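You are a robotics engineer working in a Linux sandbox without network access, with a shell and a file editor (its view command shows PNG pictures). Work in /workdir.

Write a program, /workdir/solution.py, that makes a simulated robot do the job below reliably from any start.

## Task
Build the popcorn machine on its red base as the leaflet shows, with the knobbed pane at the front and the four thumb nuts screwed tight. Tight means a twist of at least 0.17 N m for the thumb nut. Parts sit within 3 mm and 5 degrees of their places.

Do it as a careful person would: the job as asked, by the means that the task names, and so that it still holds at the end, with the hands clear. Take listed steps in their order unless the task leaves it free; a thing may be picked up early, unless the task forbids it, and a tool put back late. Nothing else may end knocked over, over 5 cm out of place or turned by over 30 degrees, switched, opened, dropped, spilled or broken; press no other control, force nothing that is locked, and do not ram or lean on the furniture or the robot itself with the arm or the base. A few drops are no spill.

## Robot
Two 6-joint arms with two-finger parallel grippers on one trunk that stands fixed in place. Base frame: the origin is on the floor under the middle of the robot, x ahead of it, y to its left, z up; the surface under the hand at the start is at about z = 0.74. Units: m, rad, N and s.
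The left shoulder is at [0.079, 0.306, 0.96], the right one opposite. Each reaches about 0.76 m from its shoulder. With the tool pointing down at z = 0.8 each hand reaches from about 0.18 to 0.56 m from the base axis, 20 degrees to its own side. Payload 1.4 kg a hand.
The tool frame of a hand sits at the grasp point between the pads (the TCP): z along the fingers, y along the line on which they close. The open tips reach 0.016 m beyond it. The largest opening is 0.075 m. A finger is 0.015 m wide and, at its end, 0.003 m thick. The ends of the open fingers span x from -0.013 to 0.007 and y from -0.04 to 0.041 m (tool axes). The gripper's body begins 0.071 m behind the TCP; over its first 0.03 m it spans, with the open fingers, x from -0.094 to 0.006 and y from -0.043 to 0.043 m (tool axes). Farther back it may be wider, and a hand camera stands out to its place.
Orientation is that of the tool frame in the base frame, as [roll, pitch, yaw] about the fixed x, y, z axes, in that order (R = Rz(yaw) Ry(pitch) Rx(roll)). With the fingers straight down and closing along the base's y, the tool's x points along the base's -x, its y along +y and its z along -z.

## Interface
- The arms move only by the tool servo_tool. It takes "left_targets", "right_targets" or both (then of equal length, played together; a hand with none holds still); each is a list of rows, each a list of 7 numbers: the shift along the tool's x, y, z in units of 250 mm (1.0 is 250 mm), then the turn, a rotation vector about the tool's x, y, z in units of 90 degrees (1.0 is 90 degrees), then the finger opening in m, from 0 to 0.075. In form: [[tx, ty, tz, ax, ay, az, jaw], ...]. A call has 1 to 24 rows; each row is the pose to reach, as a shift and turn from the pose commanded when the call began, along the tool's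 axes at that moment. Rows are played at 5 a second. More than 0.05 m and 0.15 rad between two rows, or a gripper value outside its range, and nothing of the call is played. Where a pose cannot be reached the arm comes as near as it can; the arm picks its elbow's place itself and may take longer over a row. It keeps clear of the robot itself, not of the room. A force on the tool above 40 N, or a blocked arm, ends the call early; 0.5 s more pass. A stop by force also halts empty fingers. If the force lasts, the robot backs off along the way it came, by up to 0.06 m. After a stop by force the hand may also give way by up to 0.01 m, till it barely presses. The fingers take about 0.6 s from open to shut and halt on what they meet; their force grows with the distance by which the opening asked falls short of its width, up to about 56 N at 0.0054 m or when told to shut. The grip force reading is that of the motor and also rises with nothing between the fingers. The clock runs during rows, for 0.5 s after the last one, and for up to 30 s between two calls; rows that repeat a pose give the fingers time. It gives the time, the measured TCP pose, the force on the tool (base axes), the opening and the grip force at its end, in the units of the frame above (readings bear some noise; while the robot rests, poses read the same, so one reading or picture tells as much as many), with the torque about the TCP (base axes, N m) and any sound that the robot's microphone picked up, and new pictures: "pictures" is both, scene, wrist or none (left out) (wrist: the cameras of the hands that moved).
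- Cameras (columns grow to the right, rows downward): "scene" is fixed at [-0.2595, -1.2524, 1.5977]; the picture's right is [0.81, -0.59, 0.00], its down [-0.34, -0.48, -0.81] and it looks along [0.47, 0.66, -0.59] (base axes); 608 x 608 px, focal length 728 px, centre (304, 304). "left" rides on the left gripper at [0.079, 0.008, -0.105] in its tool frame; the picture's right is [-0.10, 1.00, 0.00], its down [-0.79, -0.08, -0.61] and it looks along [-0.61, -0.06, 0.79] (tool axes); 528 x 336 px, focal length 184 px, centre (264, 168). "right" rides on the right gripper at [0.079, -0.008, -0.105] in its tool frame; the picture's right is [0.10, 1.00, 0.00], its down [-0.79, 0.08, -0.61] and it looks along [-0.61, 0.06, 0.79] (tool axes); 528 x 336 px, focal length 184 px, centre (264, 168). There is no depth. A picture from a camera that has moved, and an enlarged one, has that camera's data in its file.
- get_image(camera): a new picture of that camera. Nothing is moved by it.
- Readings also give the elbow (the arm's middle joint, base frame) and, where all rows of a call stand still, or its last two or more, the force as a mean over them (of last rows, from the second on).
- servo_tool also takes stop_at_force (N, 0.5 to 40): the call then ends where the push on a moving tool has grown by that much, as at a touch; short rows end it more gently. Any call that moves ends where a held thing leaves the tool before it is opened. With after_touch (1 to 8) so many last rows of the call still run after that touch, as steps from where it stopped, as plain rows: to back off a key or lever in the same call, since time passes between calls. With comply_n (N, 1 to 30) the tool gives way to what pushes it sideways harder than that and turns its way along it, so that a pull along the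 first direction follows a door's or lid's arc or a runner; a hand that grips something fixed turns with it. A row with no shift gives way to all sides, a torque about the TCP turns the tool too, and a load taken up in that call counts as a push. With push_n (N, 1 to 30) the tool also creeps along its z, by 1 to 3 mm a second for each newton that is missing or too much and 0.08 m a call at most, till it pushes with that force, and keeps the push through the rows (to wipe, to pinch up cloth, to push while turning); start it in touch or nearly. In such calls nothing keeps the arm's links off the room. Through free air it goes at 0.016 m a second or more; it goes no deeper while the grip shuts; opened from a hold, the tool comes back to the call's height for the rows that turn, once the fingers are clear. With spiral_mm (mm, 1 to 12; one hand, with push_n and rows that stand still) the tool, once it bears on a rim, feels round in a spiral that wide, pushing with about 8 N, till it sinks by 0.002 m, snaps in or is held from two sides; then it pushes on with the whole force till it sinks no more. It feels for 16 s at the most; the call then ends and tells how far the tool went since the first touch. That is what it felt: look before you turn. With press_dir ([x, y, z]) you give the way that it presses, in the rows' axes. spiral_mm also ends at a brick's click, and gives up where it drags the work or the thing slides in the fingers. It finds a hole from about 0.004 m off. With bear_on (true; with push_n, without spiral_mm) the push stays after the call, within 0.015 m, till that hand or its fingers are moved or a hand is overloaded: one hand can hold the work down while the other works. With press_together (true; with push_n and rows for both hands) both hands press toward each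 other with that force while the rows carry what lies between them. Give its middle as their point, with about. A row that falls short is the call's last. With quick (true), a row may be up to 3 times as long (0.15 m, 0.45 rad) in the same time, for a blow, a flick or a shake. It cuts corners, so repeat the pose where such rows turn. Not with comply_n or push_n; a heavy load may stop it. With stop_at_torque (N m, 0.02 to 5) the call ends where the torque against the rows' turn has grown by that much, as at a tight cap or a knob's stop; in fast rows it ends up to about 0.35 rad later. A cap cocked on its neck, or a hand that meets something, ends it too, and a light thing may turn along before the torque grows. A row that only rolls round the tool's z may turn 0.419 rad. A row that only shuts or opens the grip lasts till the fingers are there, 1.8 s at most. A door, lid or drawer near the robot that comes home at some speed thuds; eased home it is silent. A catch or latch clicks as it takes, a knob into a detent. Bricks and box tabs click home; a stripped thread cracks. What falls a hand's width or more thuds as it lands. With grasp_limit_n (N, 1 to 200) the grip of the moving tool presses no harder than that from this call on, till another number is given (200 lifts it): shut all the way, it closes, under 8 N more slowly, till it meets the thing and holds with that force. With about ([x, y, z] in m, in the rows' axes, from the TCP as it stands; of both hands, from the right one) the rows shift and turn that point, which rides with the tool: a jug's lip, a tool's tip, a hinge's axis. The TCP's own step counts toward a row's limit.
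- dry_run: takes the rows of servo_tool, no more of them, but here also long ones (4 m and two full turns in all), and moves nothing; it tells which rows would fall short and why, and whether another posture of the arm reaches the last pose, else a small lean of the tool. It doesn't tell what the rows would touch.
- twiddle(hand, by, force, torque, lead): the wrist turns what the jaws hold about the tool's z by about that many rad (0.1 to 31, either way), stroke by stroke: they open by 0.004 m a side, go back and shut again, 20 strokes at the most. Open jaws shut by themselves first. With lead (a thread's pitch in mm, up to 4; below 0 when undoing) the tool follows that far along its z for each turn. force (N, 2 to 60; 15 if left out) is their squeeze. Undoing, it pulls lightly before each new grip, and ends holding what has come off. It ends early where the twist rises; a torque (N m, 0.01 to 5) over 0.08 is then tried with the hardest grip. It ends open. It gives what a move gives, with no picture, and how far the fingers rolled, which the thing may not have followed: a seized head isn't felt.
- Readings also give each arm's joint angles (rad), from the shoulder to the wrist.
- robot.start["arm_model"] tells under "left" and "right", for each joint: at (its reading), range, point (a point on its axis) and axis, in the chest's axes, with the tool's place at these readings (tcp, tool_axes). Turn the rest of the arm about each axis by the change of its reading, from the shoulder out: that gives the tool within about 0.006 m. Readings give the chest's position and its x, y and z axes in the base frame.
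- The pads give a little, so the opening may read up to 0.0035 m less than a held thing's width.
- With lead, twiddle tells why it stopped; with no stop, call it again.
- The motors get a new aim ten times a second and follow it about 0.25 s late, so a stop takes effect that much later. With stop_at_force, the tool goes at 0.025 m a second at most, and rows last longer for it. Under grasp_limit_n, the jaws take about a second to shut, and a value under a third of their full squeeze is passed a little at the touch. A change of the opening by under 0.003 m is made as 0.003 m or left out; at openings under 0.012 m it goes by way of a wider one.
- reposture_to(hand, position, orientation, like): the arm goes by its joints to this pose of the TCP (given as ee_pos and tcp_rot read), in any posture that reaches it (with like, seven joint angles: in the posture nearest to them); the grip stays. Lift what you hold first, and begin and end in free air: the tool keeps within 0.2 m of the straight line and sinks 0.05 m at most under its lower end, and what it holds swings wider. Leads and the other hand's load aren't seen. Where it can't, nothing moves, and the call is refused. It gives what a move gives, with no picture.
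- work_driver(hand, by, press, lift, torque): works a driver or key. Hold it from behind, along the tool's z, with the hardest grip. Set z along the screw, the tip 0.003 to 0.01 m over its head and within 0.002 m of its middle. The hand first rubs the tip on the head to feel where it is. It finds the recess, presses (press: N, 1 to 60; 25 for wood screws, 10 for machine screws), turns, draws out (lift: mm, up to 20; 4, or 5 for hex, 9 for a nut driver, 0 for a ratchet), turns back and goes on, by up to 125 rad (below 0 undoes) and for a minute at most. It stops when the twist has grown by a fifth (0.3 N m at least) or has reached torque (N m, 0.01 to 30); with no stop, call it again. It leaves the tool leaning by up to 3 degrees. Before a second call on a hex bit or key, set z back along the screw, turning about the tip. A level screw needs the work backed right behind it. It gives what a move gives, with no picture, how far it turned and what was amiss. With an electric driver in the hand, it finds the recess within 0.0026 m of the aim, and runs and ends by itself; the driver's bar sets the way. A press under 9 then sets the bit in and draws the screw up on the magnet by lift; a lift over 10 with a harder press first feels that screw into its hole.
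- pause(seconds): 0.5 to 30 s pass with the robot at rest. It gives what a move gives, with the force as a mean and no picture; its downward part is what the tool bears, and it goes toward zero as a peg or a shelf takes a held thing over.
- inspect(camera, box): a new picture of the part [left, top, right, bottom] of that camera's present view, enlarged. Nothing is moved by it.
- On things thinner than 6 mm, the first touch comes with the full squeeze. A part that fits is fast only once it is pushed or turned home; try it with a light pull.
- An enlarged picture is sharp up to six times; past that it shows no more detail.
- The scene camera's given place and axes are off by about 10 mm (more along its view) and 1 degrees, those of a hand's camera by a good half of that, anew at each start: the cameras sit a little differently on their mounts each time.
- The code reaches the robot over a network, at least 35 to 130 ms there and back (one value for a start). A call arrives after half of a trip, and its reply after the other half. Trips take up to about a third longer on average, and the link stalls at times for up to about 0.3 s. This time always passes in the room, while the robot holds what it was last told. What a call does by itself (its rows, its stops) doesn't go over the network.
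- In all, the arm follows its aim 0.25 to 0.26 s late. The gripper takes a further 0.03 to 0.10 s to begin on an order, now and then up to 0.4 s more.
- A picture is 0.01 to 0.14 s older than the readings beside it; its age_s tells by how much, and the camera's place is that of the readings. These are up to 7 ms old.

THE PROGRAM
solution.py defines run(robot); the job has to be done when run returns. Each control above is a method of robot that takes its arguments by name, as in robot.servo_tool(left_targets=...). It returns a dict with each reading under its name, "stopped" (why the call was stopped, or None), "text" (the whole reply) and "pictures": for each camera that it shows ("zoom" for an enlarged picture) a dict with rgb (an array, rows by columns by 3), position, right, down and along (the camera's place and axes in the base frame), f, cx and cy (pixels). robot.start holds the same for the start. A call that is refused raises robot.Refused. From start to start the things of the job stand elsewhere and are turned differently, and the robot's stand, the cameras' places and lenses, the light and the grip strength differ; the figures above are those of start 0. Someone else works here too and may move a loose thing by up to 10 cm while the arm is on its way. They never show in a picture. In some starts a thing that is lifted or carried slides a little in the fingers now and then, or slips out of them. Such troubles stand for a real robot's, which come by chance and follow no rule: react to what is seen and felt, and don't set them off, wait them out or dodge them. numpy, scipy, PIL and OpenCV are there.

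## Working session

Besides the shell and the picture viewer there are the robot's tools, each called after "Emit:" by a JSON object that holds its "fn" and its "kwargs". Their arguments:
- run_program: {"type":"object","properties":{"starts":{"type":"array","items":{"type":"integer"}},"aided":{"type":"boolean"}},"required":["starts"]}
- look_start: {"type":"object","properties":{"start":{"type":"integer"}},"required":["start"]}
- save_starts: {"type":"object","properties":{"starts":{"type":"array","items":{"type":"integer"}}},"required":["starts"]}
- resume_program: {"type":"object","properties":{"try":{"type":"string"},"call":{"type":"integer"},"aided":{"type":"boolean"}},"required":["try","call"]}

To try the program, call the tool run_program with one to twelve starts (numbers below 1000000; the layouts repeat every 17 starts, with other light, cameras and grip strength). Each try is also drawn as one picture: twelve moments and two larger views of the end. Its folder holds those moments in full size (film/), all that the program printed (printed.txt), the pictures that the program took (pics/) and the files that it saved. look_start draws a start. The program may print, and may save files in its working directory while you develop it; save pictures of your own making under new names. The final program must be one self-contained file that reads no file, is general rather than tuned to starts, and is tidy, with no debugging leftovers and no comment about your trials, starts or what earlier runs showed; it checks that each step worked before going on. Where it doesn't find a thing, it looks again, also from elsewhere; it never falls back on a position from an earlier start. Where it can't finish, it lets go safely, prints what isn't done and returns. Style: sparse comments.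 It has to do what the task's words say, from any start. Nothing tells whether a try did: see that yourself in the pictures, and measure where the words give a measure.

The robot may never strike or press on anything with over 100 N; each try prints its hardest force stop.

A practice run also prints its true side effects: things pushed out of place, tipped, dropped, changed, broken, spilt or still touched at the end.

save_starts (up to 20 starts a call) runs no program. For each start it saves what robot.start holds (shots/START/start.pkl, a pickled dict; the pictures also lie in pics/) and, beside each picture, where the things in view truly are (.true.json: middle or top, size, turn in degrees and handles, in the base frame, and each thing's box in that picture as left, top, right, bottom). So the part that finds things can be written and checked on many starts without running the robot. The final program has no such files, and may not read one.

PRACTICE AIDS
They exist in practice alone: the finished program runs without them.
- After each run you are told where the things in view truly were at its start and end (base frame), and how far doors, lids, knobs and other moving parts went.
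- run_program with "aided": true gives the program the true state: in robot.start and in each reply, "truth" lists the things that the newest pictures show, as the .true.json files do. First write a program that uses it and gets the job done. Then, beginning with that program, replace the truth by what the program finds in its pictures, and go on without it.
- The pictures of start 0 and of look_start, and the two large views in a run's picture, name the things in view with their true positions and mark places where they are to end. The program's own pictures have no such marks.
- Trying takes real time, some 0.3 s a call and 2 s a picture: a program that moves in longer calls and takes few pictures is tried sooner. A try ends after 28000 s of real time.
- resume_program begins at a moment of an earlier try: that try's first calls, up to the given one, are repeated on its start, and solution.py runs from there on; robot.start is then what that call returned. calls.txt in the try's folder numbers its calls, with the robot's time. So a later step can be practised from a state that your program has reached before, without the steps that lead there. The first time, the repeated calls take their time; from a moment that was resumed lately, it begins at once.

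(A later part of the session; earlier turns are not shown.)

```bash
cd /workdir && cat src/78_assembly.py src/79_screwing.py src/80_job.py dev/harness.py dev/w_full.py dev/go.sh build.sh dev/lg.sh dev/w.sh dev/fake.py dev/m.py dev/ed.py
```

```text
# ---------------------------------------------------------------- fitting the parts

SLACK = spread_of(0.15, 1.5)
PLACED = spread_of(3, 30)


def circling(count, turns):
    angles = np.arange(count) * 2 * PI * turns / count
    return np.c_[np.cos(angles), np.sin(angles), 0 * angles] * np.minimum(1, np.arange(count)[::-1, None] / 3)


class Fitting(Moving):
    """Fits the part in the right hand; poses and forces are in the base's frame, points in the part's."""

    def where(self):
        return inv(self.base.pose()) @ self.right.held.pose()

    def tool_for(self, T):
        return self.base.pose() @ T @ inv(self.right.held.local)

    def bear(self, poses, force=0 * Z, at=0 * Z):
        if not self.right.steer(self.tool_for(poses), force @ self.base.pose()[:3, :3].T, apply(self.right.held.local, at)):
            raise Trouble('the right arm was stopped')

    def frame(self, but):
        """The fitted parts that serve as landmarks, and their shape in the base's frame."""
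        parts, shape = [self.base], Shape().add(self.base.shape)
        for thing in self.things:
            if thing.carrier is self.base and thing.name in ('post', 'roof') and thing is not but:
                parts.append(thing)
                shape.add(thing.shape, thing.local)
        return parts, shape

    def sight(self, thing, at=0 * Z):
        """Measure a part and the base with both cameras; the left camera's own error is worked out with them."""
        parts, shape = self.frame(thing)
        level = upright((*self.base.pose()[:2, 3], self.table + BASE_TOP), yaw_of(self.base.pose()))
        bodies = ((thing.shape, [thing], *(in_hand(thing) if self.right.held is thing else (thing.pose(), PLACED))), (shape, parts, level, STEADY))
        total, pulls = np.linalg.inv(block_diag(bodies[0][3], STEADY, 2 * STEADY)), np.zeros(18)
        focus, shown = apply(thing.pose(), at), {}
        for arm in (self.right, self.left):
            pictures = [arm.close_up(np.concatenate([part.points(0.008) for part in (*parts, thing)])), arm.close_up(around(focus, 0.025))]
            for k, (outline, owners, prior, spread) in enumerate(bodies):
                depends = np.c_[np.kron(np.eye(2)[k], np.eye(6)), lever(prior[:3, 3] - focus) * (arm is self.left)]
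                found = self.match(self.views(outline, pictures, *owners), shown.get(k, prior), spread + 2 * STEADY * (arm is self.left),
                                   slips(thing) if owners[0] is self.right.held else ())
                if found:
                    shown[k], _, information, pull = found
                    damped = depends.T @ np.linalg.inv(4 * np.eye(6) + information @ SLACK)
                    total += damped @ information @ depends
                    pulls += damped @ (pull + information @ diff(shown[k], prior))
        for k in {0, 1} - set(shown):
            raise Lost(bodies[k][1][0])
        steps = np.linalg.solve(total, pulls)
        log('   sight', diff(nudge(bodies[0][2], steps[:6]), thing.pose()) * 1000, diff(nudge(level, steps[6:12]), self.base.pose()) * 1000, steps[12:] * 1000)
        self.base.put(nudge(level, steps[6:12]))
        thing.put(nudge(bodies[0][2], steps[:6]), thing.carrier)

    def hover(self, wanted, at=0 * Z, tolerance=0.002):
        """Bring the held part to a pose, by sight."""
        thing = self.right.held
        for _ in range(4):
            self.right.reach(self.tool_for(wanted), 0.004)
            self.sight(thing, at)
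            if not thing.shape.period:
                respin = spun(yaw_of(inv(self.where()) @ wanted))
                thing.local, thing.grip = thing.local @ respin, inv(respin) @ thing.grip
            miss = diff(self.where() @ pose(at), wanted @ pose(at))
            log('hover', miss * 1000)
            if norm(miss * (1, 1, 0.5, 0.05, 0.05, 0.05)) < tolerance:
                return
        if norm(miss * (1, 1, 0.5, 0.05, 0.05, 0.05)) > 2 * tolerance:
            raise Trouble('the %s could not be held over its place' % thing.name)

    def tuck(self, rim, way):
        """Start a square foot in its socket: lean it, dip the low corner in, slide that home and straighten up."""
        corner = 0.01 * (np.cross(self.right.held.grip[:3, 1], Z) + way * self.right.held.grip[:3, 1])
        toward = rim[:3, :3] @ unit(corner)
        leaning = rim @ about(corner, np.cross(Z, unit(corner)) * 0.14)
        short = pose(-0.004 * toward) @ leaning
        self.hover(up(0.003) @ short, corner)
        self.bear(between(up(0.003) @ short, up(-0.002) @ short, 6), np.linspace(0, -1.5, 6)[:, None] * Z, corner)
        log('  landed', (apply(self.where(), corner) - apply(rim, corner)) * 1000, toward, self.right.force())
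        self.bear(between(up(-0.002) @ short, up(-0.003) @ leaning, 8), np.linspace(0.2, 1.5, 8)[:, None] * toward - 1.5 * Z, corner)
        log('  slid', (apply(self.where(), corner) - apply(rim, corner)) * 1000)
        twist = spun(0.025 * circling(16, 4)[:, 0])
        self.bear(between(up(-0.003) @ leaning, up(-0.006) @ rim, 16) @ twist, np.linspace(1.2, 0.3, 16)[:, None] * toward - 2 * Z, corner)
        log('  straight', diff(self.where(), rim) * 1000)
        return norm(diff(self.where(), rim)[:2]) < 0.004

    def catch(self, T, corner, way, bias=0 * Z):
        """Land a corner beside its groove and push it across till it drops in."""
        spot, sunk = apply(T, corner), up(-0.003) @ T
        self.bear(between(self.where(), sunk, 5), np.linspace(0, 1, 5)[:, None] * (bias - Z), corner)
        for push in np.arange(0.15, 3, 0.3):
            moved = apply(self.where(), corner) - spot
            log('  catch', round(push, 1), round(moved @ way * 1000, 1), moved * 1000)
            if moved[2] < -0.0035 or moved @ way > 0.008:
                break
            sunk = pose((moved @ way + 0.001) * way) @ up(-0.003) @ T
            self.bear([sunk] * 2, bias + push * way - 1.5 * Z, corner)
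        return moved @ way < 0.006

    def slot(self, rim, half, dip, way, shove):
        """Start a plate in its grooves: first the end under the hand, then the other."""
        grip = self.right.held.grip
        end = np.sign(grip[0, 3] - 0.02 * grip[0, 2])
        first, along, across = end * half * X, end * rim[:3, 0], way * rim[:3, 1]
        start = pose(-0.002 * along - 0.002 * across) @ rim @ about(first, 0.12 * end * Y)
        self.hover(up(0.003) @ start, first)
        if not self.catch(start, first, across):
            return False
        start = pose(0.001 * along) @ rim @ about(-first, dip / (2 * half) * end * Y) @ about(first, 0.001 / half * way * end * Z)
        self.bear(between(self.where(), start @ about(first, 0.0015 / half * end * Y), 5))
        self.sight(self.right.held, -first)
        log('  second', (apply(self.where(), -first) - apply(start, -first)) * 1000, (apply(self.where(), first) - apply(rim, first)) * 1000, along, across)
        return self.catch(start, -first, across, shove * along)

    def sink(self, goal, sway):
        """Lower the held part to its goal, circling where it sticks; True once it is there."""
        for strength in (0.3, 0.6, 1, 1):
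            height = self.where()[2, 3] - goal[2, 3]
            steps = np.r_[np.linspace(height, 0, 3 + int(max(height, 0) / 0.008))[1:], np.zeros(8)]
            rounds = circling(len(steps), len(steps) / 6)
            self.bear(up(steps) @ goal @ spun(0.02 * strength * rounds[:, 0]), rounds * sway * strength - (2 + 2 * strength) * Z)
            log('  sunk', diff(self.where(), goal) * 1000)
            if strength > 0.3 and self.where()[2, 3] - goal[2, 3] < 0.002:
                return True
        return False
# ---------------------------------------------------------------- the thumb nuts

PITCH = 0.001
STUD = 0.009
TIGHT = 0.3


class Screwing(Fitting):
    def stroke(self, T, tilts):
        """The longest run of tool poses, at one of these tilts, that turns a nut at this pose clockwise."""
        nut, arm = self.base.pose() @ T, self.right
        headings = bearing(arm, nut[:3, 3]) - degrees(-150, 150, 7.5)
        tools = tool(nut[:3, 3] + 0.019 * Z, *np.meshgrid(headings, tilts))
        free = self.effort(arm, tools[:, :, None]) < 1.2
        free[free] = np.isfinite(self.crowding(arm, up(0.002) @ tools[free][:, None], 0.037, self.named('nut')))
        runs = [(j - i, -abs(tilts[k]), k, i, j) for k, row in enumerate(free)
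                for i, j in np.flatnonzero(np.diff(np.r_[0, row, 0])).reshape(-1, 2)]
        if not runs or max(runs)[0] < 5:
            raise Trouble('there is no room to turn the nut')
        k, i, j = max(runs)[2:]
        return tools[k, i:j]

    def twist(self):
        """The clockwise torque that the right hand exerts about the vertical through its grasp point."""
        arm = self.right
        lag = arm.aim - arm.q - arm.sag
        return -np.linalg.solve(jacobian(arm.q, arm.side), STIFFNESS * (lag - lag.clip(-DEADBAND, DEADBAND)))[5]
# ---------------------------------------------------------------- the job

class Job(Screwing):
    def watch(self, thing, T):
        """Take the left camera to where it sees the foot of a part at this pose on the base."""
        foot = thing.shape.hull[thing.shape.hull[:, 2] < 0.006]
        watched = apply(self.base.pose() @ up(0.003) @ T, foot)
        self.view(self.left, watched, 0.2, [thing], unit(watched.mean(0) - (self.right.pose() @ self.right.mount)[:3, 3]))

    def seat(self, goal, depth):
        """Fit the held part at its goal, which lies this far below where it first meets its seat."""
        arm, thing, rim = self.right, self.right.held, up(depth) @ goal
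        self.rest(self.left)
        self.travel(arm, arm.joints(self.tool_for(up(0.025) @ rim))[0])
        self.watch(thing, rim)
        self.check_hold(arm)
        self.hover(up(0.015) @ rim, tolerance=0.005)
        for way in (1, -1, 1, -1):
            if thing.name == 'post':
                started = self.tuck(rim, way)
            elif thing.kind.passable:
                started = self.slot(rim, thing.shape.hull[:, 0].max(), min(0.008, depth / 3), way, 0.8 * (thing.name == 'sign'))
            else:
                self.hover(up(0.004) @ rim)
                started = True
            if started and self.sink(goal, 1 if thing.kind.level > 0.06 else 4):
                return
            self.bear(between(self.where(), up(0.008) @ rim, 4 + int(depth / 0.01)))
        raise Trouble('the %s did not go in' % thing.name)

    def misfit(self, thing, goal):
        """How far a part on the base is from its goal; under 1 will do."""
        middle = thing.shape.hull[:, 2].max() / 2 * Z
        shift = apply(thing.local, middle) - apply(goal, middle)
        askew = wrap(yaw_of(inv(goal) @ thing.local), thing.shape.period) if thing.shape.period and thing.name != 'stirrer' else 0
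        return max(norm(shift) / 0.0024, abs(shift[2]) / 0.0016, norm(thing.local[:2, 2]) / 0.06, abs(askew) / 0.06)

    def install(self, thing, goal, depth):
        goal = self.fetch(thing, turned(goal, thing.shape.period), depth)
        self.seat(goal, depth)
        self.let_go(self.right, self.base)
        self.sight(thing)
        log('PLACED', thing.name, diff(thing.local, goal) * 1000, round(self.misfit(thing, goal), 2))
        if self.misfit(thing, goal) > 1:
            raise Trouble('the %s does not sit right' % thing.name)
        thing.fitted = True
        if thing.name == 'post':
            thing.local = goal

    def back_off(self):
        for arm in (self.right, self.left):
            for _ in range(6 if arm.held else 2):
                if self.clearance(arm, arm.q, arm.gap, load=arm.held and (arm.held, arm.held.local))[0] > 0.012:
                    break
                arm.line(up(0.03) @ arm.pose() if arm.held else arm.pose() @ up(-0.03))

    def refind(self, thing):
        """Look for a thing where it was, then round about there, then all over the table."""
        if isinstance(thing.carrier, Arm):
            self.travel(thing.carrier, thing.carrier.joints(up(0.02) @ thing.carrier.pose())[0])
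            return
        place, pictures = thing.pose()[:3, 3], []
        if thing.carrier is None:
            place = np.r_[place[:2], self.table]
        arms = sorted((self.left, self.right), key=lambda arm: norm(place - shoulder(arm.side)))
        for arm in arms:
            self.rest(arm)
        for arm in arms:
            try:
                self.view(arm, around(place + 0.05 * Z, 0.03), 0.28, [thing])
            except Trouble:
                continue
            pictures.append(arm.close_up(around(place, 0.13)))
            shot('lost_%d' % Spy.n, pictures[-1])
            shown = thing.pose()[2, 3] < self.table + 0.06 or thing.carrier
            shown = shown and self.look(arm, thing, 2 * NUDGED)
            self.rest(arm)
            if shown:
                return
        for shift in (None, 0, 0.15):
            for arm in arms * (shift is not None):
                pictures += self.sweep(arm, shift)
                self.rest(arm)
            score, T = Survey(self, pictures).find(thing.kind, thing=thing)[0]
            log('refind', thing.name, round(score, 2), T is not None and diff(T, thing.pose()) * 1000)
            if score > 0.25:
                thing.put(T)
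                return
        raise Trouble('the %s was not found again' % thing.name)

    def persist(self, action, *arguments):
        """Carry a step through, getting clear and looking again whenever it fails."""
        lost = None
        for attempt in range(8):
            try:
                if attempt:
                    self.back_off()
                if lost:
                    self.refind(lost)
                    lost = None
                return action(*arguments)
            except Trouble as trouble:
                log('TROUBLE', trouble)
                lost, last = getattr(trouble, 'thing', lost), trouble
        raise last

    def steps(self):
        """The leaflet's steps: part, its place on the base (mm), its turn, and how deep it goes in (mm)."""
        yield from (('pan', (0, 0, -4), 0, 58.5), ('heater', (0, 0, -0.8), 0, 55), ('pot', (0, 0, 20.5), 0, 34),
                    ('stirrer', (0, 0, 24.6), 0, 30), ('lid', (0, 0, 64.5), 0, 4))
        self.persist(self.bring_base)
        sockets = sorted(SOCKETS, key=lambda at: -norm(apply(self.base.pose(), np.r_[at, 0] * MM) - shoulder(-1)))
        yield from (('post', (*at, -27), 0, 27) for at in sockets)
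        yield from (('narrow pane', (way * sockets[0][0], 0, 0), PI / 2, 130) for way in (1, -1))
        yield from (('wide pane', (0, 65, 0), 0, 130), ('knobbed pane', (0, -65, 0), 0, 130), ('roof', (0, 0, 130), 0, 17))
        yield from (('nut', (*at, 138), 0, 9) for at in sockets)
        yield from (('cup', (0, 36, 123), 0, 15), ('sign', (0, -10, 143), 0, 15))

    def step(self, name, at, yaw, depth):
        thing = min((thing for thing in self.named(name) if not thing.fitted), key=lambda thing: thing.pose()[0, 3])
        self.persist(self.install, thing, upright(np.array(at) * MM, yaw), depth * MM)


# ================================================================ development harness (not part of the program)
import pickle,os,time,sys,traceback
np.set_printoptions(precision=1,suppress=True,linewidth=220)
_log=open('log.txt','w',buffering=1)
def log(*a): print('[%d]'%Spy.n,*a,file=_log)
class Spy:
    n=0
    def __init__(s,r): s.r=r;s.start=r.start;s.Refused=r.Refused;s.last=r.start
    def __getattr__(s,name):
        def call(**kw):
            Spy.n+=1
            try: out=getattr(s.r,name)(**kw)
            except s.Refused as e: log('REFUSED',name,e);raise
            odd={k:v for k,v in out.items() if v is not None and not k.startswith(('left_','right_','chest')) and 'joints allow' not in k and 'it has an f' not in k+str(v) and k not in('text','time','pictures','truth') and k not in('camera','stops so far','taken') and not k.startswith('stopped in')}
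            if odd: log('  !',name,str(odd)[:300])
            if 'right_ee_pos' in out: s.last=out
            return out
        return call
os.makedirs('fits',exist_ok=True);FITS=dict(on=True,k=0)
def seen(views,T,prior,score):
    import types;thing=types.SimpleNamespace(name=next((n for n,k in KINDS.items() if k.shape is views[0][0]),'frame')+'/'+views[0][1].arm.name[0])
    FITS['k']+=1;name='%04d_%d'%(Spy.n,FITS['k']);ims=[]
    log('   fit',name,thing.name,'%.2f'%score,'%.2f'%colour_match(views[0],T),diff(T,prior)*1000)
    if not FITS['on']: return
    for shape,p,screens in views:
        im=p.rgb.copy()
        for u,v in edge_points(shape,T,p,screens,6)[1]: cv2.circle(im,(int(u*16),int(v*16)),9,(0,255,255),-1,cv2.LINE_AA,4)
        ims.append(im[::-1,::-1,::-1])
    cv2.imwrite('fits/%s.jpg'%name,np.hstack(ims))
    pickle.dump((thing.name,T,prior,score,[(p.rgb,p.f,p.centre,p.T,p.tool,p.jaw,p.arm.grey,[(s.solids,s.opaque,T,g) for s,T,g in sc]) for _,p,sc in views]),open('fits/%s.pkl'%name,'wb'))
def save(job,tag):
    def ref(c): return None if c is None else ('arm',c.name) if isinstance(c,Arm) else ('thing',job.things.index(c))
    things=[dict({k:v for k,v in vars(t).items() if k not in('shape','kind','carrier')},carrier=ref(t.carrier),shape=None if t.kind else vars(t.shape)) for t in job.things]
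    arms={a.name:dict({k:v for k,v in vars(a).items() if k not in('robot','held')},held=ref(a.held)) for a in(job.left,job.right)}
    rest={k:v for k,v in vars(job).items() if k not in('things','left','right','body','base','robot')}
    pickle.dump((Spy.n,things,arms,rest,job.left.robot.start),open('cp_%s.pkl'%tag,'wb'));log('CHECKPOINT',tag,'time %.0f'%job.left.robot.last['time'])
def restore(cls,robot,path):
    n,things,arms,rest,start=pickle.load(open(path,'rb'));Spy.n=n;robot.start=start;job=cls(robot);vars(job).update(rest)
    for d in things:
        t=Thing(d['name'],None,None);vars(t).update(d);job.things.append(t)
        if d['shape'] is None: t.kind=KINDS[t.name];t.shape=t.kind.shape
        else: t.kind=None;t.shape=Shape();vars(t.shape).update(d['shape'])
    def deref(c): return c and(getattr(job,c[1]) if c[0]=='arm' else job.things[c[1]])
    for t in job.things: t.carrier=deref(t.carrier)
    for k,d in arms.items(): a=getattr(job,k);vars(a).update(d);a.held=deref(a.held)
    job.base=job.named('base')[0];return job
TN={'popcorn machine base':'base','steel pan':'pan','heater ring':'heater','popping pot':'pot','brass stirrer':'stirrer','popping pot lid':'lid','corner post':'post','serving pane':'knobbed pane','machine roof':'roof','popcorn sign':'sign','kernel cup':'cup','thumb nut':'nut'}
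def truth(robot,cameras=('scene',),raw=False):
    out=[]
    for c in cameras: out+=robot.get_image(camera=c).get('truth') or []
    if raw: log(out)
    return out
def shot(name,*pics): cv2.imwrite(name+'.png',np.hstack([p.rgb[::-1,::-1,::-1] for p in pics]))
def guarded(path,body):
    def run(robot):
        robot=Spy(robot);job=restore(Job,robot,'/workdir/runs/'+path) if path else Job(robot)
        try: body(job,robot)
        except Exception: log(traceback.format_exc())
    return run
import os
def check(job,robot,tag):
    try:
        tr=truth(robot)
        b=[t for t in tr if 'machine base' in t['name']]
        if not b: return
        B=upright(np.array(b[0]['centre']),np.radians(b[0]['yaw']))
        log('TRUTH',tag,[(TN.get(t['name'],t['name']),(apply(inv(B),np.array(t['centre']))*1000+(0,-3,2)).round().tolist(),t.get('tilt')) for t in tr if t is not b[0] and norm(np.array(t['centre'][:2])-B[:2,3])<.13])
    except Exception: log(traceback.format_exc())
def body(job,robot):
    log('START',time.strftime('%X'))
    if not job.things: job.learn();save(job,'learn')
    done=sum(t.fitted for t in job.things)
    for k,step in enumerate(job.steps()):
        if k<done: continue
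        if k==5: save(job,'drag')
        if k>=LAST: break
        log('STEP',k,step,time.strftime('%X'));job.step(*step);save(job,'%d'%k);check(job,robot,k)
    log('END',time.strftime('%X'))
#!/bin/bash
# dev/go.sh LAST [checkpoint]
cd /workdir; cp dev/w_full.py dev/_w.py
if [ -n "$2" ]; then P="'$2'"; else P=None; fi
echo "LAST=$1;run=guarded($P,body)" >> dev/_w.py; ./build.sh _w.py
#!/bin/bash
# ./build.sh [wrapper.py] : concatenates src (and the development harness and a wrapper) into solution.py
cd /workdir; cat src/*.py > solution.py
if [ -n "$1" ]; then cat dev/harness.py dev/$1 >> solution.py; fi
python -m py_compile solution.py && wc -l < solution.py
#!/bin/bash
# dev/lg.sh RUN [pattern] : short log of each start
for r in /workdir/runs/$1*; do echo == $(basename $r); grep -E "${2:-TROUBLE|PLACED|refind|!|REFUSED|Error|Trouble|END|not seen|drag plan|relay|pass|base }" $r/log.txt | grep -v "   fit" | cut -c1-${3:-170}; done
#!/bin/bash
# dev/w.sh RUNDIR from to : log lines between two calls
awk -v a=$2 -v b=$3 '{n=substr($1,2,length($1)-2)+0; if(substr($1,1,1)=="[" && n>=a && n<=b) print}' /workdir/runs/$1*/log.txt | cut -c1-${4:-150}
exec(open('/workdir/dev/load.py').read())
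import time,types
def log(*a): pass
def fakejob(path='/workdir/runs/013_start7/cp_learn.pkl',cls=None):
    n,things,arms,rest,start=pickle.load(open(path,'rb'));robot=types.SimpleNamespace(start=start);job=(cls or Job)(robot);vars(job).update(rest)
    for d in things:
        t=Thing(d['name'],None,None);vars(t).update(d);job.things.append(t)
        if d['shape'] is None: t.kind=KINDS[t.name];t.shape=t.kind.shape
        else: t.kind=None;t.shape=Shape();vars(t.shape).update(d['shape'])
    def deref(c): return c and(getattr(job,c[1]) if c[0]=='arm' else job.things[c[1]])
    for t in job.things: t.carrier=deref(t.carrier)
    for k,d in arms.items(): a=getattr(job,k);vars(a).update(d);a.held=deref(a.held)
    job.base=job.named('base')[0];return job
from lay import layout
NAMES={'popcorn machine base':'base','steel pan':'pan','heater ring':'heater','popping pot':'pot','brass stirrer':'stirrer','popping pot lid':'lid','corner post':'post','serving pane':'knobbed pane','machine roof':'roof','popcorn sign':'sign','kernel cup':'cup'}
def fakeworld(k):
    job=fakejob();job.things=[];job.table=.74
    for a in(job.left,job.right): a.offset=a.offset*0
    for t in layout(k):
        n=NAMES.get(t['name'],t['name']);c=t['centre'];yaw=np.radians(t['yaw'])
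        if n=='sign':
            R=upright((c[0],c[1],.74),yaw)
            for (name,rack,_,slots),T in zip(RACKS,(R,upright((c[0]+.1,c[1]+.155,.74),yaw))):
                job.things.append(Thing(name,rack,T))
                for kind,at in slots: job.add(kind,T@pose(np.array(at)*MM))
            job.table_edge=c[0]-.138
        elif n in KINDS and 'pane' not in n and n!='post': job.add(n,upright((c[0],c[1],.74+KINDS[n].floor+.002*(n=='roof')),yaw))
    job.base=job.named('base')[0];return job
def loadfit(run,k):
    f=sorted(glob.glob('/workdir/runs/%s*/fits/*_%s.pkl'%(run,k)))[0];d=pickle.load(open(f,'rb'));name,T,prior,score,pics=d[:5];views=[]
    shape=KINDS[name[:-2]].shape if name[:-2] in KINDS else KINDS['base'].shape
    for rgb,fo,c,PT,tl,jaw,grey,sc in pics:
        p=Picture.__new__(Picture);p.rgb,p.f,p.centre,p.T,p.tool,p.jaw=rgb,fo,c,PT,tl,jaw;p.size=np.array(rgb.shape[1::-1]);p.smooth=cv2.GaussianBlur(rgb.astype(np.float32),(0,0),.7);p.arm=types.SimpleNamespace(grey=grey)
        scr=[]
        for so,op,ST,g in sc:
            s=Shape();s.solids,s.opaque=so,op;scr.append((s,ST,g))
        views.append((shape,p,scr))
    return name,T,prior,score,views
import sys,glob,cv2
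sys.path.insert(0,'/workdir/dev')
from util import mont
ims=[];labels=[]
for k in sys.argv[1:]:
    if 's' in k or k[0]=='0': run=glob.glob('/workdir/runs/%s*'%k.replace('s','_start'))[0];continue
    one=k.endswith('a') or k.endswith('b');f=sorted(glob.glob(run+'/fits/*_%s.jpg'%k.rstrip('ab')))[0];im=cv2.imread(f)[...,::-1]
    for i in (['ab'.index(k[-1])] if one else range(im.shape[1]//528)): ims.append(im[:,528*i:528*i+528]);labels.append(f.split('/')[-1][:-4])
mont(ims,3,'x',labels)
def sub(f,a,b):
    import glob
    f=glob.glob('/workdir/src/%s*'%f)[0] if '/' not in f else f
    s=open(f).read();assert s.count(a)==1,(f,a,s.count(a));open(f,'w').write(s.replace(a,b))
def cut(f,a,b,new):
    """replace from the start of a up to the start of b"""
    import glob
    f=glob.glob('/workdir/src/%s*'%f)[0] if '/' not in f else f
    s=open(f).read();assert s.count(a)==1,(f,a,s.count(a));i=s.index(a);j=s.index(b,i+1) if b else len(s);open(f,'w').write(s[:i]+new+s[j:])
```

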